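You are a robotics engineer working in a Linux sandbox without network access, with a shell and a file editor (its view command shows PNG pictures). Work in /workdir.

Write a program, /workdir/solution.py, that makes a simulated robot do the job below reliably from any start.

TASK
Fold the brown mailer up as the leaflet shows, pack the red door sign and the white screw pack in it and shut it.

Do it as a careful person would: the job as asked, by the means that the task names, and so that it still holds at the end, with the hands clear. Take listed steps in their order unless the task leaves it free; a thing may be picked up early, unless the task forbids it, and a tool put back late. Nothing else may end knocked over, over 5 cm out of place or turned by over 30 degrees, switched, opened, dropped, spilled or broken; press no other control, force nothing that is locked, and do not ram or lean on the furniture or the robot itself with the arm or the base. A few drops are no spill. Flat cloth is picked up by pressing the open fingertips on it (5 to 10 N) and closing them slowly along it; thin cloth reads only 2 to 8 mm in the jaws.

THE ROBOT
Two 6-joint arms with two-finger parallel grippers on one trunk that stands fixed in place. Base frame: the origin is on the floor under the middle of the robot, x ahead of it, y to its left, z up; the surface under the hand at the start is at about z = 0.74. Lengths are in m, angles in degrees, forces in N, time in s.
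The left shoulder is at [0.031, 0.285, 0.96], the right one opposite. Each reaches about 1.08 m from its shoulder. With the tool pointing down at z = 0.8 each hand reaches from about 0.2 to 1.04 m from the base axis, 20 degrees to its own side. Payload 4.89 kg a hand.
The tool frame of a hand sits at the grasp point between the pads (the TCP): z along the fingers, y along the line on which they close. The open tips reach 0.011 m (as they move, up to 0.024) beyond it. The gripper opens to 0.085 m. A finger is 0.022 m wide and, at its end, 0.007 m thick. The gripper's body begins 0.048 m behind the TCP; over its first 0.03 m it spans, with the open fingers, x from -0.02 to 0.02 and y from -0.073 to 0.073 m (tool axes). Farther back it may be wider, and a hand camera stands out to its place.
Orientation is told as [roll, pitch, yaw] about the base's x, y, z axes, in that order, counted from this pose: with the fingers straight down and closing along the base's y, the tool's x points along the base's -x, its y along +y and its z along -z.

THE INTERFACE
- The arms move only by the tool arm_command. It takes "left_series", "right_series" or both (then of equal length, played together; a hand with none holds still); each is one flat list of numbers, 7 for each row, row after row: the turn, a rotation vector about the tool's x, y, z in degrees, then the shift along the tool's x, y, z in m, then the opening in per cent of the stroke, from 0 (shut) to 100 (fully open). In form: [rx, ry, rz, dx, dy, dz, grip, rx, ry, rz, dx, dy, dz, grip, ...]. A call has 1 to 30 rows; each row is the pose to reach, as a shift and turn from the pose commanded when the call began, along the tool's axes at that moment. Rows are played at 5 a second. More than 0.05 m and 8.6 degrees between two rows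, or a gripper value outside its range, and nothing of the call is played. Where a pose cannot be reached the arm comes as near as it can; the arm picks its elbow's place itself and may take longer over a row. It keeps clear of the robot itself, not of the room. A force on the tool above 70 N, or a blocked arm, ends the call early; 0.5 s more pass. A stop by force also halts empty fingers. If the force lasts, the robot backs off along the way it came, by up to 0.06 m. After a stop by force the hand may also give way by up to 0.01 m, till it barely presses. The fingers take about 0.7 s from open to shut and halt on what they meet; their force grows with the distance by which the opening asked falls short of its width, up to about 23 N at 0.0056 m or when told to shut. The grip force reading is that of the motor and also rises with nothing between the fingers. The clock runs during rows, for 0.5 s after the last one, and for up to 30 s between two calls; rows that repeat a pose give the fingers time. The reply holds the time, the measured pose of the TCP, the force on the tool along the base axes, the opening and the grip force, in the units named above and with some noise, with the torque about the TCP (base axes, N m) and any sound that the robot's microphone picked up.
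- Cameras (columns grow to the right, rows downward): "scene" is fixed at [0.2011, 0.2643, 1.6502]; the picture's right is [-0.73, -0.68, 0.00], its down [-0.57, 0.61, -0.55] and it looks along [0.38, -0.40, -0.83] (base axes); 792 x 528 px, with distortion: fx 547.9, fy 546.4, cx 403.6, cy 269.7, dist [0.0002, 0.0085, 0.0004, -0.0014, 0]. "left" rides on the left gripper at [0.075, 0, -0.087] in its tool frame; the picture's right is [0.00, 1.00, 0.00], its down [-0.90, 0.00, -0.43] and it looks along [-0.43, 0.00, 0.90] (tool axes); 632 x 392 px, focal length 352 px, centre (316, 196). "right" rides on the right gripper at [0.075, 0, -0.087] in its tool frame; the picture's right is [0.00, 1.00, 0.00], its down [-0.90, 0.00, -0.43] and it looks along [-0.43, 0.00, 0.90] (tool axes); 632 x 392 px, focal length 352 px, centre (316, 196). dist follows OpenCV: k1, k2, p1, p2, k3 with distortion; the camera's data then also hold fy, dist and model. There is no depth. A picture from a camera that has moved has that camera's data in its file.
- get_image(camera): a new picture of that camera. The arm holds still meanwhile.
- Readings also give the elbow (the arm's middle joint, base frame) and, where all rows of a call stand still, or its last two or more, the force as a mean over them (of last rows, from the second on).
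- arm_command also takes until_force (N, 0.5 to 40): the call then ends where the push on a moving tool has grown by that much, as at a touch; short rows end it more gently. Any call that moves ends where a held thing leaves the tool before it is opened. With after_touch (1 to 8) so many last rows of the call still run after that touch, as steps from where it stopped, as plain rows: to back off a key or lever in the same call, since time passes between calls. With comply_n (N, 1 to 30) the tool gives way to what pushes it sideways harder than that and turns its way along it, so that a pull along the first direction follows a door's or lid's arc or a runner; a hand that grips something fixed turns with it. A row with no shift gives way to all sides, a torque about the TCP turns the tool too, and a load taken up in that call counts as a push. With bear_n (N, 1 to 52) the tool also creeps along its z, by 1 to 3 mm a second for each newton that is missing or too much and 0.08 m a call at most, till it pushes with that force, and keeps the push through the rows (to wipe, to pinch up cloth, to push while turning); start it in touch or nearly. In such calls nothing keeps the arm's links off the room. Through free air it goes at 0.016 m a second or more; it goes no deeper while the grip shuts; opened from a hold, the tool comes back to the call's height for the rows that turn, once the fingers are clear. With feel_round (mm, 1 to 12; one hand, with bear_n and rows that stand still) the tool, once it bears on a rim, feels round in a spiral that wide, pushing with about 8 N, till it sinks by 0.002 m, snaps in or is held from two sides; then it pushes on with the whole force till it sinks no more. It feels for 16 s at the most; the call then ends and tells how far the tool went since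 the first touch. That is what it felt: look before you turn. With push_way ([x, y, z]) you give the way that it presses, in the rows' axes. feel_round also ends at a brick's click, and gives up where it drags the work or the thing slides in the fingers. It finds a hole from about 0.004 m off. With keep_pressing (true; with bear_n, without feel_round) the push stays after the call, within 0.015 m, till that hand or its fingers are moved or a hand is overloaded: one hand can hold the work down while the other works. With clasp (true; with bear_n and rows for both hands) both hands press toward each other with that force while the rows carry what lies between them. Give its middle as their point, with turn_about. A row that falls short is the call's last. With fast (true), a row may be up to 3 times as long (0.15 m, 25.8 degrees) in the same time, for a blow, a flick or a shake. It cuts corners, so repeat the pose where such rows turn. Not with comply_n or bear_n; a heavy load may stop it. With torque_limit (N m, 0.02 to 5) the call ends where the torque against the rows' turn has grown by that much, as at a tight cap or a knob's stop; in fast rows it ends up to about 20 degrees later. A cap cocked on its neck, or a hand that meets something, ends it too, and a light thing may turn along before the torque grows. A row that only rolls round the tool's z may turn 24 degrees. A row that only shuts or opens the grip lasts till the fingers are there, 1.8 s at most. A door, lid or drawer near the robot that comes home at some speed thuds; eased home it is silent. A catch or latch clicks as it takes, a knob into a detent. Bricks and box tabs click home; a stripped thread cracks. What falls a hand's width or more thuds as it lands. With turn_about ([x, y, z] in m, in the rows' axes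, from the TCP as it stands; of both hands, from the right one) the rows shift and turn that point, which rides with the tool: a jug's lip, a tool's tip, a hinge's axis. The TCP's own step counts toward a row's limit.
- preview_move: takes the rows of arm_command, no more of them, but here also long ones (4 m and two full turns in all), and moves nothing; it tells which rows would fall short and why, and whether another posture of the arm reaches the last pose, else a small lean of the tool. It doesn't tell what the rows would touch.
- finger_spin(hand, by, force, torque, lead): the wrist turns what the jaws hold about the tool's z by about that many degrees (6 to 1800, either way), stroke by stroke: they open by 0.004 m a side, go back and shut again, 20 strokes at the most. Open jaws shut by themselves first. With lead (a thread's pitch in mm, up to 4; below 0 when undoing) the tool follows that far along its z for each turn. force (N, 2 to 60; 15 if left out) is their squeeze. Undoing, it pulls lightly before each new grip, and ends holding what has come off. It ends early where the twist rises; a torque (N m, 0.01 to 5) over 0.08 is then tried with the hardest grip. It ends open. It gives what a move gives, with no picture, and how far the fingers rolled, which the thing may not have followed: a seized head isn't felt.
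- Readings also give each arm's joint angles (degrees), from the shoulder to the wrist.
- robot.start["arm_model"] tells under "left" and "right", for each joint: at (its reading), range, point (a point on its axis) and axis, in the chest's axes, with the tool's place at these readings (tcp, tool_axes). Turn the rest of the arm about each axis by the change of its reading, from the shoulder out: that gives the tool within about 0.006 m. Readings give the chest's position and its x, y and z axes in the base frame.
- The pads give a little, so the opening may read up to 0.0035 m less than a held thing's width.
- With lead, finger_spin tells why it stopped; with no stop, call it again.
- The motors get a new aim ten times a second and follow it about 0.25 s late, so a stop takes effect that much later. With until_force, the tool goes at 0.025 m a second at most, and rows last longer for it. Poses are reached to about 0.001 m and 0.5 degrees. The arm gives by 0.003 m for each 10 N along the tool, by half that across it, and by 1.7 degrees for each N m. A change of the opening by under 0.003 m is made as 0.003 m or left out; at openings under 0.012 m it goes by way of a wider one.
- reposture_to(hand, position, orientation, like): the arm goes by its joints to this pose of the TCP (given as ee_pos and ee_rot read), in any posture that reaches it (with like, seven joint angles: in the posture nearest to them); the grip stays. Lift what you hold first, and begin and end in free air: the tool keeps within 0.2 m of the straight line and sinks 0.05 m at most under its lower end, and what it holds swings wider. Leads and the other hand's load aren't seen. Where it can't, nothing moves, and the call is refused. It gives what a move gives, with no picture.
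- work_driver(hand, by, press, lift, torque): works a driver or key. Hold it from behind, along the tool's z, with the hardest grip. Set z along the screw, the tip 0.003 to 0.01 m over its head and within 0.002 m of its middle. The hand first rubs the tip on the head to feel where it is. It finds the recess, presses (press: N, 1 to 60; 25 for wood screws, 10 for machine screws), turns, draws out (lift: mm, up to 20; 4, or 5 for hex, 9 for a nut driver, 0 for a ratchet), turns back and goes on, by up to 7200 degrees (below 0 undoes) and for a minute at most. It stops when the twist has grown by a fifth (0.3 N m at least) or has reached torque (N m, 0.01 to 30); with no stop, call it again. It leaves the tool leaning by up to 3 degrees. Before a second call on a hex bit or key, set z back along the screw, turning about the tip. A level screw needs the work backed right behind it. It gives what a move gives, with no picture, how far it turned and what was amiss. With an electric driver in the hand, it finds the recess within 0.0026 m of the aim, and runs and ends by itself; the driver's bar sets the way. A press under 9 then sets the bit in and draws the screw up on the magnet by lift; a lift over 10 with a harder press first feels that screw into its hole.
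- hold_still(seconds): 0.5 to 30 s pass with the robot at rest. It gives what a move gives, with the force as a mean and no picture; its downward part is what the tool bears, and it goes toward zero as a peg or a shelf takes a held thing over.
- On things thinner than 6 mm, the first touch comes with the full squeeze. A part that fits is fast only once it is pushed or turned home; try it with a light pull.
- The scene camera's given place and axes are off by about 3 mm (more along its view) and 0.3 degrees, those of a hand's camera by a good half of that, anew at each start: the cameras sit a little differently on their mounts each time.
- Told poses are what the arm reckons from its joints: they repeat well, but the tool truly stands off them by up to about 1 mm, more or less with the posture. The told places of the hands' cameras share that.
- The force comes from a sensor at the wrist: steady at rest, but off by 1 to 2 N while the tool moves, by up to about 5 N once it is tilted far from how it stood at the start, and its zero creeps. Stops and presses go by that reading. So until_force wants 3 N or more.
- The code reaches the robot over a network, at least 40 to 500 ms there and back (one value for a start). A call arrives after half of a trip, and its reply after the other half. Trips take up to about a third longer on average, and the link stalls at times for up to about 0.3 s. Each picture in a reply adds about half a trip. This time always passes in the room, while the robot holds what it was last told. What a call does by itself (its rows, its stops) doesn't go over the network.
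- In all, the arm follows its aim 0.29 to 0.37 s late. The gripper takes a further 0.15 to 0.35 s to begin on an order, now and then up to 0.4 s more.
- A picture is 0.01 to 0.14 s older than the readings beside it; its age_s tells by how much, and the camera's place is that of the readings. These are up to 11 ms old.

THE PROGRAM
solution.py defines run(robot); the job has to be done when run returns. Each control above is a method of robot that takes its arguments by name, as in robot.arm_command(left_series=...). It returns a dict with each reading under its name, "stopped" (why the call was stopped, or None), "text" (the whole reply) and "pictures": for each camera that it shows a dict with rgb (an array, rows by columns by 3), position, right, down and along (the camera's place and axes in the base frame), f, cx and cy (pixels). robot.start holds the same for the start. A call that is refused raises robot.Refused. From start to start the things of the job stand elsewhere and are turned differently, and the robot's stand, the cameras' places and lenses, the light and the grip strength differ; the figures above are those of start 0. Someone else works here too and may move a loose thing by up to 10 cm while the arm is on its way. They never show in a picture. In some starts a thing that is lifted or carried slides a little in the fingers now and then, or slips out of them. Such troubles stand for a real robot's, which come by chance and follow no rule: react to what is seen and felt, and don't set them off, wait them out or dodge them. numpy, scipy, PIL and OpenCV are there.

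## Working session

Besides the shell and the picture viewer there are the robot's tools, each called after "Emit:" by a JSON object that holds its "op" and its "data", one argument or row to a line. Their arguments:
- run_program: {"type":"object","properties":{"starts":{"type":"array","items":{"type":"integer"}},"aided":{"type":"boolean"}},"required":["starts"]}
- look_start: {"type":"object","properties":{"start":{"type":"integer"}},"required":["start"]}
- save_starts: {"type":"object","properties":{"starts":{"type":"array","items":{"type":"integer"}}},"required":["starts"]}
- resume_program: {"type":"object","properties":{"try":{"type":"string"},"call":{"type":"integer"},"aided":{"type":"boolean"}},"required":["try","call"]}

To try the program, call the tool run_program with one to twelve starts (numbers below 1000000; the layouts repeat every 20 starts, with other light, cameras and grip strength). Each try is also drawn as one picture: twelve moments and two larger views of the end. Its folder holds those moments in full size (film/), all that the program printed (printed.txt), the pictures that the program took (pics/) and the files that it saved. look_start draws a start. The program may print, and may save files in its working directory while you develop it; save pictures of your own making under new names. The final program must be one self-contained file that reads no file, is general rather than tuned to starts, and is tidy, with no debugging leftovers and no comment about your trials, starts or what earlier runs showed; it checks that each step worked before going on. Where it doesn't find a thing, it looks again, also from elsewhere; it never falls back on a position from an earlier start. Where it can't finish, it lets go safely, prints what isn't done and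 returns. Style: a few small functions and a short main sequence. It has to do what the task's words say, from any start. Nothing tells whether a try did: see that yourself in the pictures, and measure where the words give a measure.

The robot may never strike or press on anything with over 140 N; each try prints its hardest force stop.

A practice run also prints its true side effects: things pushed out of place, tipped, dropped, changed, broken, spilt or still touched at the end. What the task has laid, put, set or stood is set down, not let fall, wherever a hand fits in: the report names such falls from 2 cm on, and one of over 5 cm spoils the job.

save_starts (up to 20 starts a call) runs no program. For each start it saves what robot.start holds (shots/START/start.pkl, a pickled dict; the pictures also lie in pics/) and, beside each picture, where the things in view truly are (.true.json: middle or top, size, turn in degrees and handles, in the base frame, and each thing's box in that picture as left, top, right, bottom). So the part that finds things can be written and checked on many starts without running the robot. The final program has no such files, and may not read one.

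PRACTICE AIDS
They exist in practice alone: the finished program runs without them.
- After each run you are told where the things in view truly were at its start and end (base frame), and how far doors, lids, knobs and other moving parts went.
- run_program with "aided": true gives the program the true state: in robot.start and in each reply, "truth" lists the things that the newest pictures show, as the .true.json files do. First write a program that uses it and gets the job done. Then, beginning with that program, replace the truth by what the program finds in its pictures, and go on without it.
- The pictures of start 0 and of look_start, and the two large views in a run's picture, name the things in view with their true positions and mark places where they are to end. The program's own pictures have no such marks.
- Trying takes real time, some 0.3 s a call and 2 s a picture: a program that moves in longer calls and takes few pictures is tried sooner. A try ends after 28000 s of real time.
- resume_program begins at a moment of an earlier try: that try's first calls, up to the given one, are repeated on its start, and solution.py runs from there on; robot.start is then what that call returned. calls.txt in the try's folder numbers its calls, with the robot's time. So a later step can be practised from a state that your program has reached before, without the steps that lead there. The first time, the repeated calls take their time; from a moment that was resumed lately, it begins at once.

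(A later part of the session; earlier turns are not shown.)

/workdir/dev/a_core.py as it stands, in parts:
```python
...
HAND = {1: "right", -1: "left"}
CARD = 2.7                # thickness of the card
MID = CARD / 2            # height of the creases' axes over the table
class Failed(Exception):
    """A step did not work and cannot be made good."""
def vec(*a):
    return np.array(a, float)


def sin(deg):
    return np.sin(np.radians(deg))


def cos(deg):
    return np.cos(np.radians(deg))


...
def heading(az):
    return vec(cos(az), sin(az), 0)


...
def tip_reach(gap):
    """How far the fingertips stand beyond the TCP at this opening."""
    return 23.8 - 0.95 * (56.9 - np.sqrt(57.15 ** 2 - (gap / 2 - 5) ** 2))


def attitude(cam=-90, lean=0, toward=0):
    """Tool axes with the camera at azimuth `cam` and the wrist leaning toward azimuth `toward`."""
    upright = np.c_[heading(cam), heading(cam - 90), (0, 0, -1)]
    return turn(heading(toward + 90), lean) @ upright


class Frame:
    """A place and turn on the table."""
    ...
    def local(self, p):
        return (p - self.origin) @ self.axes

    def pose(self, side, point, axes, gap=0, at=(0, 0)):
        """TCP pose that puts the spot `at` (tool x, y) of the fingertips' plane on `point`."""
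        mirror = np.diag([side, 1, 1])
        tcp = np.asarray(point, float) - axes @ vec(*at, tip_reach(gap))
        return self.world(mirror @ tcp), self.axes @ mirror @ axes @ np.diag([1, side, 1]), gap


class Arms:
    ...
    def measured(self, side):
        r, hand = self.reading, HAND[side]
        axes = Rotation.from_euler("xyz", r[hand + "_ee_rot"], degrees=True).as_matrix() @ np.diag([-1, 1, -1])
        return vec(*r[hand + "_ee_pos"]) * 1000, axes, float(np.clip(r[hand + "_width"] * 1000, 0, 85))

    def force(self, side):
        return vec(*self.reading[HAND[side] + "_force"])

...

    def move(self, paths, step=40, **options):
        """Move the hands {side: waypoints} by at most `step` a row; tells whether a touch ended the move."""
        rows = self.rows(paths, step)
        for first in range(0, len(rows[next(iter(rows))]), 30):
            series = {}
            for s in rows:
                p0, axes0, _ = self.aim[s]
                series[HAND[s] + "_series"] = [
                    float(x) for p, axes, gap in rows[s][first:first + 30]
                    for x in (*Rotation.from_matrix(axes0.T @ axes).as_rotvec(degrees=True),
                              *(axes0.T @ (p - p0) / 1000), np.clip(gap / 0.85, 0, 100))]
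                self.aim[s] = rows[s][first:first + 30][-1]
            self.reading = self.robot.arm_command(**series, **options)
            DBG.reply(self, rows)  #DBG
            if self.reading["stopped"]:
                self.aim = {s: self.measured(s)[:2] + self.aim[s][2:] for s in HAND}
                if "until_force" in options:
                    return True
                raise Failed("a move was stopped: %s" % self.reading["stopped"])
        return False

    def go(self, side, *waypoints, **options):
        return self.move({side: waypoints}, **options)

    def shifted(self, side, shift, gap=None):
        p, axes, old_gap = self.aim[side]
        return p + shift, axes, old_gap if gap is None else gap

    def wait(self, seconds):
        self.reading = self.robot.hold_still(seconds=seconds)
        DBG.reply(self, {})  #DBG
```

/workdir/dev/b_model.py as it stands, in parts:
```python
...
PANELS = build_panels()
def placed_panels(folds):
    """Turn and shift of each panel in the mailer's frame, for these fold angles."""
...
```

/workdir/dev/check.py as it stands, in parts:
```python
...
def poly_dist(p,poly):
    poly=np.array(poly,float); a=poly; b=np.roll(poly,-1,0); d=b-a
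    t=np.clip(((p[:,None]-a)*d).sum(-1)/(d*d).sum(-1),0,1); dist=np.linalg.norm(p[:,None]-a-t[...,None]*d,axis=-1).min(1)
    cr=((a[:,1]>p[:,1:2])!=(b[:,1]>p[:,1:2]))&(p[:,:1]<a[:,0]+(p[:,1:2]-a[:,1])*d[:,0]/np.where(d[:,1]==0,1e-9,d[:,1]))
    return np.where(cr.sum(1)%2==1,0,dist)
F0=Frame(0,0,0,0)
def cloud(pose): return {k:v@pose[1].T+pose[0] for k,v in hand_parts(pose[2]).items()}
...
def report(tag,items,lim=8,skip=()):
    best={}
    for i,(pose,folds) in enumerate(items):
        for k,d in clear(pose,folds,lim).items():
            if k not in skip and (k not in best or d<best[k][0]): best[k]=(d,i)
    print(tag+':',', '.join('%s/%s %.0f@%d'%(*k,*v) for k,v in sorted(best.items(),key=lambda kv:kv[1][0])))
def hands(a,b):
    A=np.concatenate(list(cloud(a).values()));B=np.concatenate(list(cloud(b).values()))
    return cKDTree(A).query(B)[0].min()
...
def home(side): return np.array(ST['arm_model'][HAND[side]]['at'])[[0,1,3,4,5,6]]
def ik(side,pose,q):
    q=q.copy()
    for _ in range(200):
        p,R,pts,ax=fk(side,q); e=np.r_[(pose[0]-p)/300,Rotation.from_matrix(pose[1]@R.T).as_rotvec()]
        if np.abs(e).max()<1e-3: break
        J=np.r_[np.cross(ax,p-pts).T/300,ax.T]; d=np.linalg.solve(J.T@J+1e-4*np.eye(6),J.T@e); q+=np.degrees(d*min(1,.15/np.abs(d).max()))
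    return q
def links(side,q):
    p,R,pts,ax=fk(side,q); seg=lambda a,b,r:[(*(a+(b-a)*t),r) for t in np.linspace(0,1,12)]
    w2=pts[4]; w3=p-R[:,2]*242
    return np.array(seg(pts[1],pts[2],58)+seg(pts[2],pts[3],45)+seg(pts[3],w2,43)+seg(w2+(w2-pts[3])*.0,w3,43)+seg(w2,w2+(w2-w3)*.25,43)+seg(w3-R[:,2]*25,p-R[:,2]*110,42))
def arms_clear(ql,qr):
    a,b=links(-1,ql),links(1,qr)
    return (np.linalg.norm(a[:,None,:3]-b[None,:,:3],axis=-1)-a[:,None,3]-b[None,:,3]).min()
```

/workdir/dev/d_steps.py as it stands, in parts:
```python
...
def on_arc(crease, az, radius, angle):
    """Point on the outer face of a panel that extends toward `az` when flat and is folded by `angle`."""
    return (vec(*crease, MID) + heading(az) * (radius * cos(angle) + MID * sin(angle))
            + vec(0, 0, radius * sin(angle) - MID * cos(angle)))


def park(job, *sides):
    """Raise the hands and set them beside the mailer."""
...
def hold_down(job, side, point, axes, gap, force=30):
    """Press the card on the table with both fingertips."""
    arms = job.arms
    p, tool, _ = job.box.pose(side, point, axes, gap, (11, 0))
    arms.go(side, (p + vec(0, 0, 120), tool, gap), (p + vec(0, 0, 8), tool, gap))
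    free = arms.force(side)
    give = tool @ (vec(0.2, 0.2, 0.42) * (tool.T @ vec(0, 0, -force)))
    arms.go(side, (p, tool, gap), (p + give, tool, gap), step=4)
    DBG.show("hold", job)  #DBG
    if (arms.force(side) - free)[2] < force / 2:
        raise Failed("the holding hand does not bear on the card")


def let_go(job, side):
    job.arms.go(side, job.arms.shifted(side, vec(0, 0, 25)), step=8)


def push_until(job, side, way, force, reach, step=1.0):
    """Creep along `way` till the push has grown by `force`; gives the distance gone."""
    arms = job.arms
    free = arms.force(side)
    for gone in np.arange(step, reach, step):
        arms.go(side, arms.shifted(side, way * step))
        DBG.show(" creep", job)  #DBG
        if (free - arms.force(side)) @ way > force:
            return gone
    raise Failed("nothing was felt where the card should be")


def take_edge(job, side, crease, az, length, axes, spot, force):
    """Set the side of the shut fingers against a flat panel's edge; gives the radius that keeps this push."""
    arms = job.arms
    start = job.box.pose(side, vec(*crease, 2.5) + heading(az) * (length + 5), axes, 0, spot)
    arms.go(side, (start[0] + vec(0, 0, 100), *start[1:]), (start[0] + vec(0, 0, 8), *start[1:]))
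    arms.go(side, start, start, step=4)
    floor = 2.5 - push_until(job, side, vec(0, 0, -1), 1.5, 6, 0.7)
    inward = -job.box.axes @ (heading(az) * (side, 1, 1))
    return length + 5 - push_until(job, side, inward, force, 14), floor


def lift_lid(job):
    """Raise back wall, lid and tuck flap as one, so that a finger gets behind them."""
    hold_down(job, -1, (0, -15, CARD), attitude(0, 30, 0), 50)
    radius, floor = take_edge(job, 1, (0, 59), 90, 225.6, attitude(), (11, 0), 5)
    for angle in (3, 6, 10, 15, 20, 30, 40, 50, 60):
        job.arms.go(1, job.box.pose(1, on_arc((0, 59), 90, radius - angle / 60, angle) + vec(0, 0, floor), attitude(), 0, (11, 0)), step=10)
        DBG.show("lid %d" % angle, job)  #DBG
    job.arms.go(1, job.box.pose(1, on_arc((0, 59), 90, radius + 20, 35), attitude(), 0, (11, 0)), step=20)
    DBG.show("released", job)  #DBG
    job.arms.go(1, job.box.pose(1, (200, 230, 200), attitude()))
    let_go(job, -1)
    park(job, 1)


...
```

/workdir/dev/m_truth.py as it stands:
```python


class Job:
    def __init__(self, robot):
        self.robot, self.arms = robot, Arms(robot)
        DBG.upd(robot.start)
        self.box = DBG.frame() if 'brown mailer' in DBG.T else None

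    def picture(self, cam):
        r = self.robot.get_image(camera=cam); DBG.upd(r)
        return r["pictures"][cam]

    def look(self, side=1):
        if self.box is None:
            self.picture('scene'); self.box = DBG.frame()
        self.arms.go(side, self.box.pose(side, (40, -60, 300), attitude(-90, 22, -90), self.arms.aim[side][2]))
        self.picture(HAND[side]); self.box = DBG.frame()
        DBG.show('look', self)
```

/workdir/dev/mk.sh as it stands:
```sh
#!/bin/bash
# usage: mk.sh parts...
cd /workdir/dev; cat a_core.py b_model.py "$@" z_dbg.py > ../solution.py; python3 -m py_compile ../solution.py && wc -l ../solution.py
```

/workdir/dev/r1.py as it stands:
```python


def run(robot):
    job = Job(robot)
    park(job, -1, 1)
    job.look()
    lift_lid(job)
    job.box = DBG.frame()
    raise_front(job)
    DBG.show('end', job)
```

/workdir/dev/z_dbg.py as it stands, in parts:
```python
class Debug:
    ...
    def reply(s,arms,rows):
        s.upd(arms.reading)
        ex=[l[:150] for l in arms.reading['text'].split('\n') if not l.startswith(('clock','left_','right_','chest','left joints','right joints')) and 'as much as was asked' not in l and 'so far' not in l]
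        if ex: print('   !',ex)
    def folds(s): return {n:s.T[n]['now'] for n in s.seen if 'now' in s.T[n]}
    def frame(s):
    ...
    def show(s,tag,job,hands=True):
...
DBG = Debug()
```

```bash
cd /workdir/dev; python3 - <<'EOF'
s=open('a_core.py').read()
old=s[s.index("    def move(self, paths"):s.index("    def go(self, side")]
new='''    def move(self, paths, step=40, **options):
        """Move the hands {side: waypoints} by at most `step` a row; tells why the move was stopped, if it was."""
        rows = self.rows(paths, step)
        for first in range(0, len(rows[next(iter(rows))]), 30):
            series = {}
            for s in rows:
                p0, axes0, _ = self.aim[s]
                series[HAND[s] + "_series"] = [
                    float(x) for p, axes, gap in rows[s][first:first + 30]
                    for x in (*Rotation.from_matrix(axes0.T @ axes).as_rotvec(degrees=True),
                              *(axes0.T @ (p - p0) / 1000), np.clip(gap / 0.85, 0, 100))]
                self.aim[s] = rows[s][first:first + 30][-1]
            self.reading = self.robot.arm_command(**series, **options)
            DBG.reply(self, rows)  #DBG
            why = self.reading["stopped"]
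            if why:
                self.aim = {s: self.measured(s)[:2] + self.aim[s][2:] for s in HAND}
                if "until_force" in options:
                    return why
                if "left the tool" not in why:
                    raise Failed("a move was stopped: " + why)
                done = np.argmin([sum(np.linalg.norm(rows[s][k][0] - self.aim[s][0]) for s in rows)
                                  for k in range(first, min(first + 30, len(rows[s])))]) + first
                return self.move({s: rows[s][done:] for s in rows}, step * 1.01, **options)
        return None

'''
s=s.replace(old,new); open('a_core.py','w').write(s)
s=open('d_steps.py').read()
s=s.replace('''    give = tool @ (vec(0.2, 0.2, 0.42) * (tool.T @ vec(0, 0, -force)))
    arms.go(side, (p, tool, gap), (p + give, tool, gap), step=4)''','''    arms.go(side, (p, tool, gap), (p - vec(0, 0, force / 2.6), tool, gap), step=4)''')
s=s.replace('''    job.arms.go(side, job.arms.shifted(side, vec(0, 0, 25)), step=8)''','''    job.arms.go(side, job.arms.shifted(side, vec(0, 0, 25), min(job.arms.aim[side][2] + 5, 85)), step=8)''')
s=s[:s.index("def lift_lid")]+'''def kink(job, side, crease, az, length, axes, spot, force, angle=55):
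    """Lift a flat panel by the friction on its edge, so that it stays raised enough for a finger to get under."""
    radius, floor = take_edge(job, side, crease, az, length, axes, spot, force)
    arc = [job.box.pose(side, on_arc(crease, az, radius, a) + vec(0, 0, floor), axes, 0, spot)
           for a in np.arange(5, angle + 1, 5)]
    for i in range(0, len(arc), 2):  #DBG
        job.arms.go(side, *arc[i:i + 2], step=5); DBG.show("kink %d" % (i * 5 + 10), job)  #DBG
    job.arms.wait(3)
    job.arms.go(side, job.box.pose(side, on_arc(crease, az, radius + 15, angle - 10), axes, 0, spot), step=10)
    DBG.show("released", job)  #DBG


def kink_tuck(job):
    hold_down(job, -1, (0, 170, CARD), attitude(0, 30, 0), 50)
    kink(job, 1, (0, 232.4), 90, 52.2, attitude(), (11, 0), 10)
    job.arms.go(1, job.box.pose(1, (200, 270, 150), attitude()))
    let_go(job, -1)
    park(job, 1)


def raise_front(job):
    """Fold the front wall far over, so that it springs back to upright."""
    hold_down(job, -1, (-22, 28, CARD), attitude(15, 30, 15), 30, 38)
    kink(job, 1, (24, -59), -90, 58.6, attitude(), (-11, 0), 13)

    def at(angle, r=44):
        lean = attitude(-90, 28, np.interp(angle, (60, 120), (-90, -50)))
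        return job.box.pose(1, on_arc((24, -59), -90, r, angle), lean, 0, (-11, 0))
    job.arms.go(1, job.box.pose(1, (24, -135, 40), attitude(-90, 28, -90), 0, (-11, 0)), at(10, 75), step=15)
    for angle in (20, 40, 55, 70, 90, 110, 130, 145, 155):
        job.arms.go(1, at(angle), step=5)
        DBG.show("front %d" % angle, job)  #DBG
    job.arms.wait(8)
    job.arms.go(1, *[at(angle) for angle in (135, 115, 95, 75)], step=8)
    DBG.show("released", job)  #DBG
    let_go(job, -1)
    park(job, 1)
'''
s=s.replace('''        DBG.show(" creep", job)  #DBG
        if (free - arms.force(side)) @ way > force:
''','''        if (free - arms.force(side)) @ way > force:
            DBG.show(" creep", job)  #DBG
''')
open('d_steps.py','w').write(s)
EOF
sed -i 's/lift_lid/kink_tuck/' r1.py; ./mk.sh d_steps.py m_truth.py r1.py
```

```text
353 ../solution.py
```

Emit:
{"op": "run_program", "data": {
  "starts": [3],
  "aided": true
}}

```text
start 3: the program ran to its end; ended at 118 s after 73 calls; force stops 0; side effects: none; picture: runs/014_start3/film.png
truly, at the start (base frame, m): brown mailer middle [0.486, -0.084, 0.741], turned -88.0 degrees; red door sign middle [0.502, 0.289, 0.748], turned 66.0 degrees; brown mailer inside top [0.49, -0.084, 0.743], turned -88.0 degrees; white screw pack middle [0.503, -0.363, 0.748], turned -127.0 degrees; brown mailer right inner wall middle [0.491, -0.278, 0.741], turned to 0.0 degrees (shut 90.0, open 0.0); brown mailer right wall top middle [0.491, -0.245, 0.741], turned to 0.0 degrees (shut 90.0, open 0.0); brown mailer left lid wing middle [0.66, 0.029, 0.741], turned to 0.0 degrees (shut 90.0, open 0.0); brown mailer right outer wall middle [0.49, -0.212, 0.741], turned to -0.0 degrees (shut 90.0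, open 0.0); brown mailer right back ear middle [0.577, -0.203, 0.741], turned to 0.0 degrees (shut 90.0, open 0.0); brown mailer left back ear middle [0.57, 0.039, 0.741], turned to 0.0 degrees (shut 90.0, open 0.0); brown mailer left inner wall middle [0.481, 0.109, 0.741], turned to 0.0 degrees (shut 90.0, open 0.0); brown mailer right front ear middle [0.402, -0.208, 0.741], turned to -0.0 degrees (shut 90.0, open 0.0); brown mailer right lid wing middle [0.666, -0.188, 0.741], turned to 0.0 degrees (shut 90.0, open 0.0); brown mailer left wall top middle [0.482, 0.076, 0.741], turned to 0.0 degrees (shut 90.0, open 0.0); brown mailer left outer wall middle [0.483, 0.044, 0.741], turned to -0.0 degrees (shut 90.0, open 0.0); orange t-shirt middle [0.647, -0.69, 0.775], its own corners (two of the hem, then the upper outer ends) [[0.567, -0.685, 0.742], [0.642, -0.667, 0.741], [0.664, -0.788, 0.741], [0.587, -0.617, 0.743]], the middle of its top edge [0.739, -0.742, 0.742], 17% lying open
truly, at the end (base frame, m): brown mailer middle [0.487, -0.085, 0.741], turned -88.0 degrees; red door sign middle [0.502, 0.289, 0.748], turned 66.0 degrees; brown mailer inside top [0.491, -0.085, 0.743], turned -88.0 degrees; white screw pack middle [0.503, -0.363, 0.748], turned -127.0 degrees; brown mailer back wall middle [0.576, -0.082, 0.742], turned to 0.0 degrees (shut 90.0, open 0.0); brown mailer right outer wall middle [0.491, -0.213, 0.742], turned to 0.0 degrees (shut 90.0, open 0.0); brown mailer front wall middle [0.399, -0.087, 0.742], turned to 0.0 degrees (shut 90.0, open 0.0); brown mailer right back ear middle [0.578, -0.203, 0.742], turned to 0.1 degrees (shut 90.0, open 0.0); brown mailer right wall top middle [0.492, -0.246, 0.742], turned to -0.0 degrees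 (shut 90.0, open 0.0); brown mailer lid middle [0.663, -0.08, 0.742], turned to -0.0 degrees (shut 90.0, open 0.0); brown mailer left outer wall middle [0.484, 0.043, 0.742], turned to 0.0 degrees (shut 90.0, open 0.0); brown mailer right front ear middle [0.404, -0.208, 0.742], turned to 0.0 degrees (shut 90.0, open 0.0); brown mailer left back ear middle [0.571, 0.039, 0.742], turned to 0.1 degrees (shut 90.0, open 0.0); brown mailer right lid wing middle [0.667, -0.188, 0.742], turned to 0.1 degrees (shut 90.0, open 0.0); brown mailer right inner wall middle [0.493, -0.278, 0.742], turned to -0.0 degrees (shut 90.0, open 0.0); brown mailer left front ear middle [0.397, 0.034, 0.742], turned to 0.0 degrees (shut 90.0, open 0.0)
truly, parts that move: brown mailer right inner wall turns from 90 (shut) to 0 (open) degrees: 0 at the start, 0 to 0 on the way, -0 at the end; brown mailer right wall top turns from 90 (shut) to 0 (open) degrees: 0 at the start, 0 to 0 on the way, -0 at the end; brown mailer left lid wing turns from 90 (shut) to 0 (open) degrees: 0 at the start, 0 to 0.2 on the way, 0.2 at the end; brown mailer right outer wall turns from 90 (shut) to 0 (open) degrees: -0 at the start, -0 to -0 on the way, 0 at the end; brown mailer right back ear turns from 90 (shut) to 0 (open) degrees: 0 at the start, 0 to 0.1 on the way, 0.1 at the end; brown mailer left back ear turns from 90 (shut) to 0 (open) degrees: 0 at the start, 0 to 0.1 on the way, 0.1 at the end; brown mailer left inner wall turns from 90 (shut) to 0 (open) degrees: 0 at the start, 0 to 0 on the way, 0 at the end; brown mailer right front ear turns from 90 (shut) to 0 (open) degrees: -0 at the start, -0 to -0 on the way, 0 at the end
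.2, 1.9, 0.1] g0 | d[0.2, 0.1] 0.1 tilt0 
released t43 L[10, 171, 8] F[-1.8, -4.9, 23.8] g52 R[0, 291, 47] F[-0.3, 0.2, 0.0] g0 | d[0.2, 0.2] 0.0 tilt0 
hold t54 L[32, 26, 8] F[-3.0, -6.4, 33.0] g32 R[260, -40, 200] F[-0.2, 0.6, 0.4] g0 | d[-0.0, -0.1] 0.0 tilt0 
 creep t64 L[32, 26, 8] F[-1.0, -5.7, 35.4] g32 R[24, -133, 0] F[0.5, 1.4, 2.6] g0 | d[-0.0, -0.0] -0.0 tilt0 
 creep t74 L[32, 26, 8] F[-1.3, -4.3, 34.4] g31 R[24, -128, 0] F[0.1, -12.9, 5.8] g0 | d[-0.0, 0.6] -0.0 tilt0 
kink 10 t75 L[32, 27, 9] F[-2.6, -3.0, 34.8] g31 R[24, -127, 7] F[-0.5, -10.0, -1.3] g0 | d[0.0, 0.9] 0.0 tilt0 front=7
kink 20 t76 L[32, 27, 9] F[-2.1, -1.7, 34.2] g31 R[25, -121, 17] F[-0.1, 0.1, 0.4] g0 | d[0.3, 1.1] 0.1 tilt0 
kink 30 t77 L[32, 27, 9] F[-1.7, -1.8, 34.2] g31 R[24, -117, 26] F[-0.3, 0.1, 0.2] g0 | d[0.3, 1.1] 0.1 tilt0 
kink 40 t78 L[32, 27, 9] F[-2.5, -2.3, 35.0] g31 R[24, -112, 34] F[-0.1, 0.4, 0.2] g0 | d[0.3, 1.1] 0.1 tilt0 
kink 50 t80 L[32, 27, 9] F[-1.9, -2.3, 34.7] g31 R[25, -105, 41] F[-0.2, 0.0, 0.4] g0 | d[0.3, 1.1] 0.1 tilt0 
kink 60 t81 L[32, 27, 9] F[-1.9, -2.3, 34.6] g31 R[24, -102, 43] F[0.5, -0.2, -0.5] g0 | d[0.3, 1.1] 0.1 tilt0 
released t86 L[32, 27, 9] F[-2.2, -1.3, 34.1] g31 R[24, -119, 48] F[0.1, 0.4, 0.2] g0 | d[0.3, 1.2] 0.1 tilt0 
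front 20 t90 L[32, 27, 9] F[-1.7, -2.8, 35.0] g31 R[24, -111, 10] F[0.4, 1.8, -0.5] g0 | d[0.3, 1.2] 0.1 tilt0 
front 40 t92 L[32, 27, 9] F[-2.3, -2.3, 34.7] g31 R[25, -103, 23] F[0.0, 1.6, -0.8] g0 | d[0.3, 1.2] 0.1 tilt0 
front 55 t93 L[32, 27, 9] F[-1.7, -2.2, 34.1] g31 R[24, -96, 31] F[0.5, 2.1, -0.4] g0 | d[0.3, 1.2] 0.1 tilt0 
front 70 t94 L[32, 27, 9] F[-1.7, -2.3, 35.1] g31 R[24, -85, 37] F[0.2, 1.7, -0.4] g0 | d[0.3, 1.2] 0.1 tilt0 
front 90 t96 L[32, 27, 9] F[-2.2, -2.3, 34.8] g31 R[24, -71, 41] F[0.2, 1.6, -0.5] g0 | d[0.3, 1.2] 0.1 tilt0 
front 110 t98 L[32, 27, 9] F[-2.0, -2.1, 35.0] g31 R[24, -56, 39] F[-0.2, 1.1, -0.7] g0 | d[0.3, 1.3] 0.1 tilt0 
front 130 t99 L[32, 27, 9] F[-2.2, -2.5, 35.0] g31 R[24, -42, 32] F[0.0, 1.6, 0.1] g0 | d[0.3, 1.3] 0.1 tilt0 
front 145 t101 L[32, 27, 9] F[-1.9, -2.1, 34.9] g31 R[24, -34, 24] F[0.1, 0.7, -0.4] g0 | d[0.3, 1.3] 0.1 tilt0 
front 155 t102 L[32, 27, 9] F[-1.8, -2.4, 34.6] g31 R[24, -30, 17] F[0.3, 1.2, 0.0] g0 | d[0.3, 1.3] 0.1 tilt0 
released t113 L[32, 27, 9] F[-2.3, -2.6, 35.4] g31 R[24, -82, 39] F[0.6, 2.5, -0.6] g0 | d[0.3, 1.6] 0.0 tilt0 
end t118 L[32, 25, 19] F[-0.5, 0.0, 0.1] g35 R[261, -40, 200] F[0.1, -0.2, 0.7] g0 | d[0.1, 0.9] 0.1 tilt0
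```

```bash
cd /workdir; head -14 runs/014_start3/printed.txt; cat runs/010_start3/solution.py | sed -n '/^def run/,$p'; cat runs/010_start3/calls.txt | head -30 | cut -c1-150
```

```text
look t5 L[-260, -40, 200] F[-0.4, 0.6, -0.1] g85 R[40, -60, 300] F[0.5, 1.6, -0.3] g85 | d[0.0, 0.0] 0.0 tilt0 
hold t10 L[10, 171, 9] F[-2.2, -5.4, 23.7] g52 R[41, -61, 301] F[0.3, 1.9, -0.1] g85 | d[0.0, 0.1] 0.0 tilt0 
 creep t23 L[10, 171, 8] F[-1.4, -4.7, 23.7] g52 R[0, 300, -1] F[1.4, -0.6, 3.5] g0 | d[0.1, 0.1] 0.0 tilt0 
 creep t30 L[10, 171, 8] F[-2.0, -5.3, 24.5] g52 R[0, 296, 0] F[-1.2, 12.0, 0.5] g0 | d[0.2, 0.1] 0.1 tilt0 
kink 10 t31 L[10, 171, 8] F[-1.9, -5.3, 24.3] g52 R[0, 296, 7] F[-1.5, 11.2, -1.6] g0 | d[0.2, 0.1] 0.1 tilt0 tuck=8
kink 20 t33 L[10, 171, 8] F[-1.7, -5.4, 24.2] g52 R[1, 291, 15] F[-0.5, 0.3, -0.1] g0 | d[0.2, 0.1] 0.1 tilt0 
kink 30 t34 L[10, 171, 8] F[-1.9, -4.6, 23.5] g52 R[1, 288, 23] F[0.0, 0.7, -0.3] g0 | d[0.2, 0.1] 0.1 tilt0 
kink 40 t36 L[10, 171, 8] F[-1.8, -4.6, 23.4] g52 R[0, 283, 30] F[-0.2, 1.0, 0.0] g0 | d[0.2, 0.1] 0.1 tilt0 
kink 50 t37 L[10, 171, 9] F[-2.1, -4.9, 23.5] g51 R[0, 277, 37] F[0.6, 1.9, -0.1] g0 | d[0.2, 0.1] 0.1 tilt0 
kink 60 t38 L[10, 171, 9] F[-2.5, -5.4, 24.0] g51 R[0, 274, 40] F[-0.2, 1.9, 0.1] g0 | d[0.2, 0.1] 0.1 tilt0 
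released t43 L[10, 171, 8] F[-1.8, -4.9, 23.8] g52 R[0, 291, 47] F[-0.3, 0.2, 0.0] g0 | d[0.2, 0.2] 0.0 tilt0 
hold t54 L[32, 26, 8] F[-3.0, -6.4, 33.0] g32 R[260, -40, 200] F[-0.2, 0.6, 0.4] g0 | d[-0.0, -0.1] 0.0 tilt0 
 creep t64 L[32, 26, 8] F[-1.0, -5.7, 35.4] g32 R[24, -133, 0] F[0.5, 1.4, 2.6] g0 | d[-0.0, -0.0] -0.0 tilt0 
 creep t74 L[32, 26, 8] F[-1.3, -4.3, 34.4] g31 R[24, -128, 0] F[0.1, -12.9, 5.8] g0 | d[-0.0, 0.6] -0.0 tilt0 
def run(robot):
    b=Bot(robot); b.frame()
    RL=b.ori(-90,180,30); ol=(11,0,20)
    nm='right front ear'
    def sh(t): print(t,b.where('right',o)[[0,2]],b.F('right')[[0,2]],b.T[nm]['now'],b.T['front wall']['now'])
    RR,g,o=b.ori(90,0,0),0,(-11,0,23.8)
    v=-82
    b.go(left=[b.P((-50,-15,150),RL,60,ol),b.P((-50,-15,15),RL,60,ol)],right=[b.P((155,v,150),RR,g,o),b.P((155,v,15),RR,g,o)])
    b.go(left=b.P((-50,-15,-10),RL,60,ol),right=b.P((153,v,0),RR,g,o),step=.005)
    b.pic('right')
    for u in (149,147.5,146,145,144,143):
        b.go(right=b.P((u,v,0),RR,g,o),step=.001); sh('edge')
        if b.F('right')[0]>5: break
    L=u-95
    arc=lambda th,L=L: b.P((95+L*cos(th),v,L*sin(th)),RR,g,o)
    t0=0
    for th in (10,20,30,45,60):
        b.go(right=[arc(t) for t in np.linspace(t0,th,5)[1:]]); sh('th%d'%th); t0=th
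    b.go(right=b.P((150,v,40),RR,g,o),step=.01); sh('released')
    b.pic('right')
    for th in (75,90,105,120,135,150):
        w=[arc(30,52),arc(50,45)]+[arc(t,40) for t in np.linspace(60,th,6)]
        if th>90: w=w[:2]+[b.P((95+40*cos(t),v,40*sin(t)+4),RR,g,o) for t in np.linspace(60,th,6)]
        b.go(right=w,step=.01); sh('to%d'%th)
        b.go(right=w[::-1],step=.01); sh('   released')
    b.last=robot.hold_still(seconds=20); b.upd(b.last); sh('later')
    b.pic('right')
1 4.0 s arm_command
2 5.8 s arm_command
3 6.0 s get_image
4 7.7 s arm_command
5 8.9 s arm_command
6 10.5 s arm_command
7 12.2 s arm_command
8 13.8 s arm_command
9 15.4 s arm_command
10 17.0 s arm_command
11 18.4 s arm_command
12 18.6 s get_image
13 21.6 s arm_command
14 24.2 s arm_command
15 27.0 s arm_command
16 29.6 s arm_command
17 32.2 s arm_command
18 34.8 s arm_command
19 37.4 s arm_command
20 40.1 s arm_command
21 43.7 s arm_command
22 47.3 s arm_command
23 50.9 s arm_command
24 54.5 s arm_command
25 75.2 s hold_still
26 75.5 s get_image
```

```bash
cd /workdir/dev; head -8 ../runs/014_start3/calls.txt; cat > r2.py <<'EOF'


def run(robot):
    job = Job(robot); arms = job.arms
    job.picture('right'); job.box = DBG.frame()
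    hold_down(job, -1, (20, 135, CARD), attitude(-20, 35, -20), 50, 45)
    for axes, gap, spot, N in ((attitude(0, 4, 90), 85, (0, -42.5), 6), (attitude(0, 4, 90), 85, (0, -42.5), 11), (attitude(), 0, (11, 0), 19)):
        side = 1; crease = (0, 232.4); az = 90; length = 52.2
        job.box = DBG.frame()
        start = job.box.pose(side, vec(*crease, 2.5) + heading(az) * (length + 4), axes, gap, spot)
        arms.go(side, (start[0] + vec(0, 0, 100), *start[1:]), (start[0] + vec(0, 0, 8), *start[1:]))
        arms.go(side, start, start, step=4)
        f0 = arms.force(1)
        floor = 2.5 - push_until(job, side, vec(0, 0, -1), 1.5, 6, 0.7)
        radius = length + 4 - push_until(job, side, -job.box.axes @ heading(az), N, 14)
        for a in (3, 6, 9, 12, 15, 18, 22, 26, 30):
            arms.go(side, job.box.pose(side, on_arc(crease, az, radius, a) + vec(0, 0, floor), axes, gap, spot), step=5)
            p, R, g = arms.measured(1); t = job.box.local(p + R @ vec(*spot, tip_reach(gap))); th = DBG.folds()['tuck']
            F = (arms.force(1) - f0) @ job.box.axes
            print(a, t[1:].round(1), 'th', th, 'edge h %.1f' % on_arc(crease, az, length, th)[2], 'N %.1f T %.1f' % (F[1] * cos(th) + F[2] * sin(th), -F[1] * sin(th) + F[2] * cos(th)), 'g%.1f' % g)
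            if th < 1: break
        arms.go(side, job.box.pose(side, on_arc(crease, az, radius + 15, 30), axes, gap, spot), step=10)
        if DBG.folds()['tuck'] > 2: break
    DBG.show('end', job)
EOF
sed -i 's/^            DBG.show(" creep", job)  #DBG$//' d_steps.py; ./mk.sh d_steps.py m_truth.py r2.py
```

```text
1 2.4 s arm_command
2 4.6 s arm_command
3 4.8 s get_image
4 8.7 s arm_command
5 10.5 s arm_command
6 14.2 s arm_command
7 15.6 s arm_command
8 16.6 s arm_command
367 ../solution.py
```

Emit:
{"op": "resume_program", "data": {
  "try": "014_start3",
  "call": 2,
  "aided": true
}}

```text
start 3: the program ran to its end; ended at 38 s after 26 calls; force stops 0; side effects: mailer back is still touched; mailer lid is still touched; picture: runs/015_start3/film.png
truly, at the start (base frame, m): brown mailer middle [0.486, -0.084, 0.741], turned -88.0 degrees; red door sign middle [0.502, 0.289, 0.748], turned 66.0 degrees; brown mailer inside top [0.49, -0.084, 0.743], turned -88.0 degrees; white screw pack middle [0.503, -0.363, 0.748], turned -127.0 degrees; brown mailer right inner wall middle [0.491, -0.278, 0.741], turned to 0.0 degrees (shut 90.0, open 0.0); brown mailer right wall top middle [0.491, -0.245, 0.741], turned to 0.0 degrees (shut 90.0, open 0.0); brown mailer left lid wing middle [0.66, 0.029, 0.741], turned to 0.0 degrees (shut 90.0, open 0.0); brown mailer right outer wall middle [0.49, -0.212, 0.741], turned to -0.0 degrees (shut 90.0, open 0.0); brown mailer right back ear middle [0.577, -0.203, 0.741], turned to 0.0 degrees (shut 90.0, open 0.0); brown mailer left back ear middle [0.57, 0.039, 0.741], turned to 0.0 degrees (shut 90.0, open 0.0); brown mailer left inner wall middle [0.481, 0.109, 0.741], turned to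 0.0 degrees (shut 90.0, open 0.0); brown mailer right front ear middle [0.402, -0.208, 0.741], turned to -0.0 degrees (shut 90.0, open 0.0); brown mailer right lid wing middle [0.666, -0.188, 0.741], turned to 0.0 degrees (shut 90.0, open 0.0); brown mailer left wall top middle [0.482, 0.076, 0.741], turned to 0.0 degrees (shut 90.0, open 0.0); brown mailer left outer wall middle [0.483, 0.044, 0.741], turned to -0.0 degrees (shut 90.0, open 0.0); orange t-shirt middle [0.647, -0.69, 0.775], its own corners (two of the hem, then the upper outer ends) [[0.567, -0.685, 0.742], [0.642, -0.667, 0.741], [0.664, -0.788, 0.741], [0.587, -0.617, 0.743]], the middle of its top edge [0.739, -0.742, 0.742], 17% lying open
truly, at the end (base frame, m): brown mailer middle [0.486, -0.085, 0.742], turned -88.0 degrees; red door sign middle [0.502, 0.289, 0.748], turned 66.0 degrees; brown mailer inside top [0.49, -0.084, 0.743], turned -88.0 degrees; white screw pack middle [0.503, -0.363, 0.748], turned -127.0 degrees; brown mailer tuck flap middle [0.745, -0.077, 0.744], turned to 5.3 degrees (shut 90.0, open 0.0); brown mailer lid middle [0.662, -0.08, 0.741], turned to 0.1 degrees (shut 90.0, open 0.0); brown mailer back wall middle [0.575, -0.082, 0.741], turned to -0.0 degrees (shut 90.0, open 0.0); brown mailer left lid wing middle [0.66, 0.029, 0.742], turned to 0.4 degrees (shut 90.0, open 0.0); brown mailer left back ear middle [0.57, 0.039, 0.742], turned to 0.2 degrees (shut 90.0, open 0.0); brown mailer right lid wing middle [0.666, -0.188, 0.742], turned to 0.3 degrees (shut 90.0, open 0.0); brown mailer right back ear middle [0.577, -0.203, 0.742], turned to 0.1 degrees (shut 90.0, open 0.0); brown mailer left outer wall middle [0.483, 0.043, 0.742], turned to 0.0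 degrees (shut 90.0, open 0.0); brown mailer left wall top middle [0.482, 0.076, 0.742], turned to -0.0 degrees (shut 90.0, open 0.0); brown mailer right outer wall middle [0.49, -0.212, 0.742], turned to -0.0 degrees (shut 90.0, open 0.0); mailer leaflet middle [0.942, -0.066, 0.873], turned -90.0 degrees; brown mailer left inner wall middle [0.481, 0.109, 0.742], turned to -0.0 degrees (shut 90.0, open 0.0)
truly, parts that move: brown mailer right inner wall turns from 90 (shut) to 0 (open) degrees: 0 at the start, 0 to 0 on the way, 0 at the end; brown mailer right wall top turns from 90 (shut) to 0 (open) degrees: 0 at the start, 0 to 0 on the way, 0 at the end; brown mailer left lid wing turns from 90 (shut) to 0 (open) degrees: 0 at the start, 0 to 0.4 on the way, 0.4 at the end; brown mailer right outer wall turns from 90 (shut) to 0 (open) degrees: -0 at the start, -0 to -0 on the way, -0 at the end; brown mailer right back ear turns from 90 (shut) to 0 (open) degrees: 0 at the start, 0 to 0.1 on the way, 0.1 at the end; brown mailer left back ear turns from 90 (shut) to 0 (open) degrees: 0 at the start, 0 to 0.2 on the way, 0.2 at the end; brown mailer left inner wall turns from 90 (shut) to 0 (open) degrees: 0 at the start, 0 to 0 on the way, -0 at the end; brown mailer right front ear turns from 90 (shut) to 0 (open) degrees: -0 at the start, -0 to -0 on the way, -0 at the end
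hold t10 L[-11, 138, 9] F[-2.4, -6.2, 34.5] g53 R[40, -61, 301] F[0.5, 1.7, -0.4] g85 | d[0.1, 0.0] -0.0 tilt0 
3 [284.8   2.1] th 2.3 edge h 2.1 N 8.3 T -1.4 g85.0
6 [284.6   4. ] th 4.4 edge h 4.0 N 8.5 T -2.1 g85.0
9 [284.5   6.7] th 7.4 edge h 6.7 N 8.6 T -3.2 g85.0
12 [283.7   9. ] th 9.9 edge h 9.0 N 8.6 T -3.6 g85.0
15 [283.5  11.2] th 12.3 edge h 11.2 N 8.7 T -5.0 g85.0
18 [282.6  13.7] th 15.3 edge h 13.8 N 8.6 T -5.1 g85.0
22 [281.9  17.5] th 19.1 edge h 17.2 N 6.9 T -4.6 g85.0
26 [280.3  21.1] th 22.9 edge h 20.4 N 6.7 T -4.6 g85.0
30 [275.8  23.3] th 5.3 edge h 4.8 N 0.2 T -0.5 g85.0
end t38 L[-11, 138, 9] F[-0.6, -4.4, 36.5] g53 R[-1, 246, 35] F[-0.9, -0.1, 0.2] g85 | d[0.0, 0.0] 0.0 tilt0 tuck=5
```

```bash
cd /workdir/dev; cat > t3.py <<'EOF'
from check import *
exec(open('/workdir/dev/d_steps.py').read())
P=F0.pose
W=Frame(470,0,740,-90)
def arms_(tag,hl,seq):
    # hl: (side,args) holder; seq: args for other
    sd,ha=hl; q0=home(sd)
    for t in np.linspace(0,1,5)[1:]:
        pass
    ql=ik(sd,W.pose(sd,*ha),home(sd)); q=home(-sd); out=[];qs=[]
    for a in seq:
        q=ik(-sd,W.pose(-sd,*a),q); qs.append(q); out.append(int(arms_clear(*((ql,q) if sd<0 else (q,ql)))))
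    qs=np.array(qs); low=min((links(-sd,x)[:,2]-links(-sd,x)[:,3]).min() for x in qs)-740
    print('  ',tag,'hands',min(int(hands(P(sd,*ha),P(-sd,*a))) for a in seq),'arms',min(out),'low',int(low),'q',qs.min(0).round(),qs.max(0).round())
if __name__=='__main__':
  H2=((185,0,CARD),attitude(0,20,0),80,(11,0))
  F={'front':88,'back':86,'tuck':27}
  # ears
  for lean,h,r in ((45,22,38),(50,22,38),(40,25,38)):
    for nm,sv,tw in (('front',-1,0),('back',1,-25),('back',1,-35)):
      seq=[];it=[]
      for ph in [-25]+list(range(0,161,10)):
        c=vec(95,sv*59,h); e=vec(cos(ph),-sv*sin(ph),0); n=vec(-sin(ph),-sv*cos(ph),0)
        t=np.interp(ph,(0,70),(0,tw))
        a=(c+e*r-n*(MID+np.interp(ph,(0,90),(8,7))),attitude(t,lean,t) if 0 else attitude(-90+t,lean,t),0,(0,0))
        seq.append(a); it.append((P(1,*a),{**F,'right %s ear'%nm:max(ph,0),**({'right front ear':88} if nm=='back' else {})}))
      report('%s ear lean %d tw %d'%(nm,lean,tw),it,6); arms_('',(-1,H2),seq)
EOF
python3 t3.py
```

```text
front ear lean 45 tw 0: right front ear/pad 0@1, right front ear/holder 0@1, right front ear/link 0@17, front/link 2@17
    hands 222 arms 291 low 74 q [ -6.  24. 138. 164.  45.  -8.] [  5.  31. 150. 175.  45.   8.]
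back ear lean 45 tw -25: right back ear/pad 0@1, right back ear/holder 0@1, right front ear/link 1@14, right wing/link 4@0
    hands 220 arms 280 low 74 q [ -5.  32. 124. 154.  45.  -6.] [  8.  39. 142. 204.  54.  43.]
back ear lean 45 tw -35: right back ear/pad 0@1, right back ear/holder 0@1, right front ear/link 0@14, right wing/link 4@0, right front ear/pad 4@13
    hands 218 arms 272 low 74 q [ -4.  32. 124. 154.  45.  -6.] [ 11.  40. 144. 216.  61.  56.]
front ear lean 50 tw 0: right front ear/pad 0@1, right front ear/holder 0@1, right front ear/link 0@17, front/link 2@17
    hands 224 arms 299 low 65 q [ -9.  26. 139. 163.  40. -13.] [  3.  33. 150. 177.  41.   5.]
back ear lean 50 tw -25: right back ear/pad 0@1, right back ear/holder 0@1, right front ear/link 1@15
    hands 220 arms 287 low 65 q [ -7.  33. 124. 153.  40.  -9.] [  6.  43. 143. 212.  49.  43.]
back ear lean 50 tw -35: right back ear/pad 0@1, right back ear/holder 0@1, right front ear/link 0@14, right front ear/pad 3@14, right front ear/holder 6@14
    hands 219 arms 279 low 65 q [ -7.  34. 124. 153.  40.  -9.] [  9.  45. 144. 225.  57.  57.]
front ear lean 40 tw 0: right front ear/pad 0@1, right front ear/holder 0@1, right front ear/link 0@17, front/link 2@17
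    hands 222 arms 282 low 85 q [ -3.  21. 137. 164.  50.  -4.] [  8.  28. 149. 172.  50.  10.]
back ear lean 40 tw -25: right back ear/pad 0@1, right back ear/holder 0@1, right wing/link 0@0, right wing/backbox 4@17, right front ear/link 5@14
    hands 219 arms 272 low 85 q [ -2.  29. 123. 153.  50.  -3.] [ 10.  35. 141. 196.  58.  43.]
back ear lean 40 tw -35: right back ear/pad 0@1, right back ear/holder 0@1, right front ear/link 0@16, right wing/link 0@0, right front ear/pad 5@13
    hands 218 arms 265 low 85 q [ -2.  29. 123. 153.  50.  -3.] [ 13.  36. 142. 206.  64.  55.]
```

```bash
cd /workdir/dev; cat >> check.py <<'EOF'
def pushed(pose,folds,name,start=200,stop=-40,also=()):
    """angle of the panel at which it meets the hand, coming from `start`"""
    C=np.concatenate(list(cloud(pose).values())); st=-1 if start>stop else 1
    for a in range(start,stop,st):
        pl=placed_panels({**folds,name:a})
        for n in (name,*also):
            R,t=pl[n]; q=(C-t)@R; m=np.abs(q[:,2]-MID)<MID+.3
            if m.any() and poly_dist(q[m,:2],PANELS[n][3]).min()<.5: return a
    return None
EOF
cat > t4.py <<'EOF'
from t3 import *
H2=((185,0,CARD),attitude(0,20,0),80,(11,0))
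F={'front':88,'back':86,'tuck':27}
def ear(sv,ph):
    c=vec(95,sv*59,32); e=vec(cos(ph),-sv*sin(ph),0); n=vec(-sin(ph),-sv*cos(ph),0)
    if sv<0: ax=attitude()
    else: ax=attitude(-90,np.interp(ph,(50,120),(50,25)),np.interp(ph,(50,120),(0,-70)))
    return (c+e*38-n*(MID+ (13 if sv<0 else np.interp(ph,(20,90,150),(12,8,11)))),ax,0,(0,0))
for bk in (78,86,95):
  for nm,sv in (('front',-1),('back',1)):
    F['back']=bk; N='right %s ear'%nm; F2={**F,**({'right front ear':88} if sv>0 else {})}
    phs=[-25]+list(range(0,161,20)); seq=[ear(sv,p) for p in phs]
    got=[pushed(P(1,*a),F2,N,min(p+30,178)) for a,p in zip(seq,phs)]
    print(nm,bk,got); report('  ',[(P(1,*a),{**F2,N:(g or 0)+1}) for a,g in zip(seq,got)],8); 
    if bk==86: arms_('',(-1,H2),seq)
# back wall sweep
def sw(t):
    r=np.interp(t,[0,60,110],[206,196,150]); a=t+np.interp(t,[0,60,110],[0,4,0])
    return (on_arc((0,59),90,r,a),attitude(-90,np.interp(t,[0,60,110,150],[22,22,15,0]),90),0,(11,0))
ts=[3,10,20,40,60,80,100,110,130,148]; seq=[sw(t) for t in ts]; F={'front':88,'tuck':30}
got=[pushed(P(1,*a),F,'back',t+30,also=('lid','tuck')) for a,t in zip(seq,ts)]; print(got)
report('  ',[(P(1,*a),{**F,'back':(g or 0)+1}) for a,g in zip(seq,got)],8); arms_('',(-1,H2),seq)
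c=np.concatenate(list(cloud(P(1,*sw(0))).values())); print('reach back, less 0.58 h',(c[:,1]-.58*c[:,2]).max())
EOF
python3 t4.py
```

```text
front 78 [-23, 0, 22, 44, 64, 82, 101, 122, 140, 158]
  : right front ear/holder 0@6, right front ear/pad 1@2
back 78 [-9, 11, 28, 45, 64, 83, 100, 118, 133, 150]
  : right back ear/holder 0@7, right back ear/pad 0@3
front 86 [-23, 0, 22, 44, 64, 82, 101, 122, 140, 158]
  : right front ear/holder 0@6, right front ear/pad 1@2
    hands 157 arms 202 low 123 q [ 21.  15. 120. 143.  90.  21.] [ 28.  23. 133. 148.  90.  28.]
back 86 [-15, 3, 22, 41, 61, 82, 101, 122, 137, 156]
  : right back ear/holder 0@8, right back ear/pad 0@8
    hands 170 arms 217 low 75 q [ -7.  27. 123. 151.  40. -10.] [ 26.  34. 141. 198.  93.  26.]
front 95 [-23, 0, 22, 44, 64, 82, 101, 122, 140, 158]
  : tuck/backbox 0@7, right front ear/holder 0@6, right front ear/pad 1@2, tuck/body 2@7
back 95 [-21, -4, 15, 35, 57, 81, 104, 127, 145, 164]
  : right back ear/pad 0@3, right back ear/holder 1@7, right wing/backbox 5@9, lid/backbox 5@9, tuck/backbox 6@9
[33, 10, 19, 38, 60, 81, 100, 110, 130, 148]
  : tuck/camera 0@0, lid/pad 1@6, tuck/pad 1@5, table/pad 3@0, tuck/holder 5@3, lid/holder 6@6, tuck/link 7@1
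    hands 109 arms 157 low 89 q [20. 21. 30. 77. 82. 18.] [ 36.  70. 113. 133.  90.  36.]
reach back, less 0.58 h 320.32540787583497
```

```bash
cd /workdir/dev; python3 - <<'EOF'
s=open('d_steps.py').read()
s=s[:s.index("def take_edge")]+'''def kink(job, side, crease, az, length, cam, force):
    """Lift a flat panel by the grip of a pad on its edge, so that it stays raised and a finger gets under it."""
    arms, axes, gap = job.arms, attitude(cam, 5, az), 56
    spot = (0, np.sign(axes[:, 1] @ heading(az)) * gap / 2)

    def at(radius, angle, lift):
        return job.box.pose(side, on_arc(crease, az, radius, angle) + vec(0, 0, lift), axes, gap, spot)
    arms.go(side, at(length + 5, 0, 100), at(length + 5, 0, 10))
    arms.go(side, at(length + 5, 0, 2.5), at(length + 5, 0, 2.5), step=4)
    floor = 2.5 - push_until(job, side, vec(0, 0, -1), 1.5, 6, 0.7)
    radius = length + 5 - push_until(job, side, -job.box.axes @ (heading(az) * (side, 1, 1)), force, 14)
    for a in range(10, 51, 10):  #DBG
        arms.go(side, at(radius, a - 5, floor), at(radius, a, floor), step=5); DBG.show("kink %d" % a, job)  #DBG
    arms.wait(4)
    arms.go(side, at(radius + 12, 45, 0), at(radius + 12, 45, 40), step=10)
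    DBG.show("released", job)  #DBG


def sweep(job, side, way_in, way_out, rest=8):
    """Fold a panel far over along these poses and give the crease time to take its set."""
    job.arms.go(side, *way_in, step=10)
    DBG.show("swept", job)  #DBG
    job.arms.wait(rest)
    job.arms.go(side, *way_out, step=12)
    DBG.show("released", job)  #DBG


def kink_tuck(job):
    hold_down(job, -1, (0, 160, CARD), attitude(0, 30, 0), 50, 40)
    kink(job, 1, (0, 232.4), 90, 52.2, 0, 12)
    job.arms.go(1, job.box.pose(1, (200, 250, 150), attitude(0), 56))
    let_go(job, -1)
    park(job, 1)


def raise_front(job):
    hold_down(job, -1, (-22, 30, CARD), attitude(15, 30, 15), 30, 42)
    kink(job, 1, (25, -59), -90, 58.6, 0, 12)

    def at(angle, radius=44):
        lean = attitude(-90, 28, np.interp(angle, (60, 120), (-90, -50)))
        return job.box.pose(1, on_arc((25, -59), -90, radius, angle), lean, 0, (-11, 0))
    job.arms.go(1, job.box.pose(1, (25, -140, 70), attitude(-90, 28, -90), 0, (-11, 0)), at(10, 80))
    sweep(job, 1, [at(a) for a in (17, 30, 50, 70, 90, 110, 130, 145, 155)], [at(a) for a in (135, 115, 95, 70)])
    job.arms.go(1, job.arms.shifted(1, vec(0, 0, 60)))
    let_go(job, -1)
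    park(job, 1)


def raise_back(job):
    def at(angle):
        point = on_arc((0, 59), 90, np.interp(angle, (0, 60, 110), (206, 196, 150)),
                       angle + np.interp(angle, (0, 60, 110), (0, 4, 0)))
        return job.box.pose(1, point, attitude(-90, np.interp(angle, (60, 110, 150), (22, 15, 0)), 90), 0, (11, 0))
    start = attitude(-90, 22, 90)
    job.arms.go(1, *[job.box.pose(1, p, start, 0, (11, 0)) for p in ((200, 280, 150), (0, 290, 100), (0, 290, 12))])
    sweep(job, 1, [at(a) for a in (3, *range(10, 141, 10), 147)], [at(a) for a in (135, 120, 105, 90, 75, 65)])
    job.arms.go(1, job.box.pose(1, (200, 170, 200), attitude()))
    park(job, 1)


def fold_ear(job, side, end):
    """Fold the front (`end` -1) or back (+1) ear of a side in."""
    def at(angle, radius=38, h=32):
        along, inward = vec(cos(angle), -end * sin(angle), 0), vec(-sin(angle), -end * cos(angle), 0)
        lean = (np.interp(angle, (50, 120), (50, 25)), np.interp(angle, (50, 120), (0, -70))) if end > 0 else (10, -90)
        return job.box.pose(side, vec(95, 59 * end, h) + along * radius - inward * 13, attitude(-90, *lean))
    job.arms.go(side, at(-30, 110, 90), at(-30, 80), at(-30))
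    sweep(job, side, [at(a) for a in range(0, 161, 20)], [at(a) for a in (140, 120, 100, 80, 60)])
    job.arms.go(side, at(60, 90, 60))
'''
open('d_steps.py','w').write(s)
EOF
cat > r1.py <<'EOF'


def run(robot):
    job = Job(robot)
    park(job, -1, 1)
    job.look()
    kink_tuck(job)
    job.box = DBG.frame()
    raise_front(job)
    job.box = DBG.frame()
    hold_down(job, -1, (185, 0, CARD), attitude(0, 20, 0), 80)
    raise_back(job)
    for side in (1, -1):
        if side < 0:
            hold_down(job, 1, (185, 0, CARD), attitude(0, 20, 0), 80)
        job.box = DBG.frame()
        fold_ear(job, side, 1)
        fold_ear(job, side, -1)
        park(job, side)
        let_go(job, -side)
        park(job, -side)
    DBG.show('end', job)
EOF
./mk.sh d_steps.py m_truth.py r1.py
```

```text
387 ../solution.py
```

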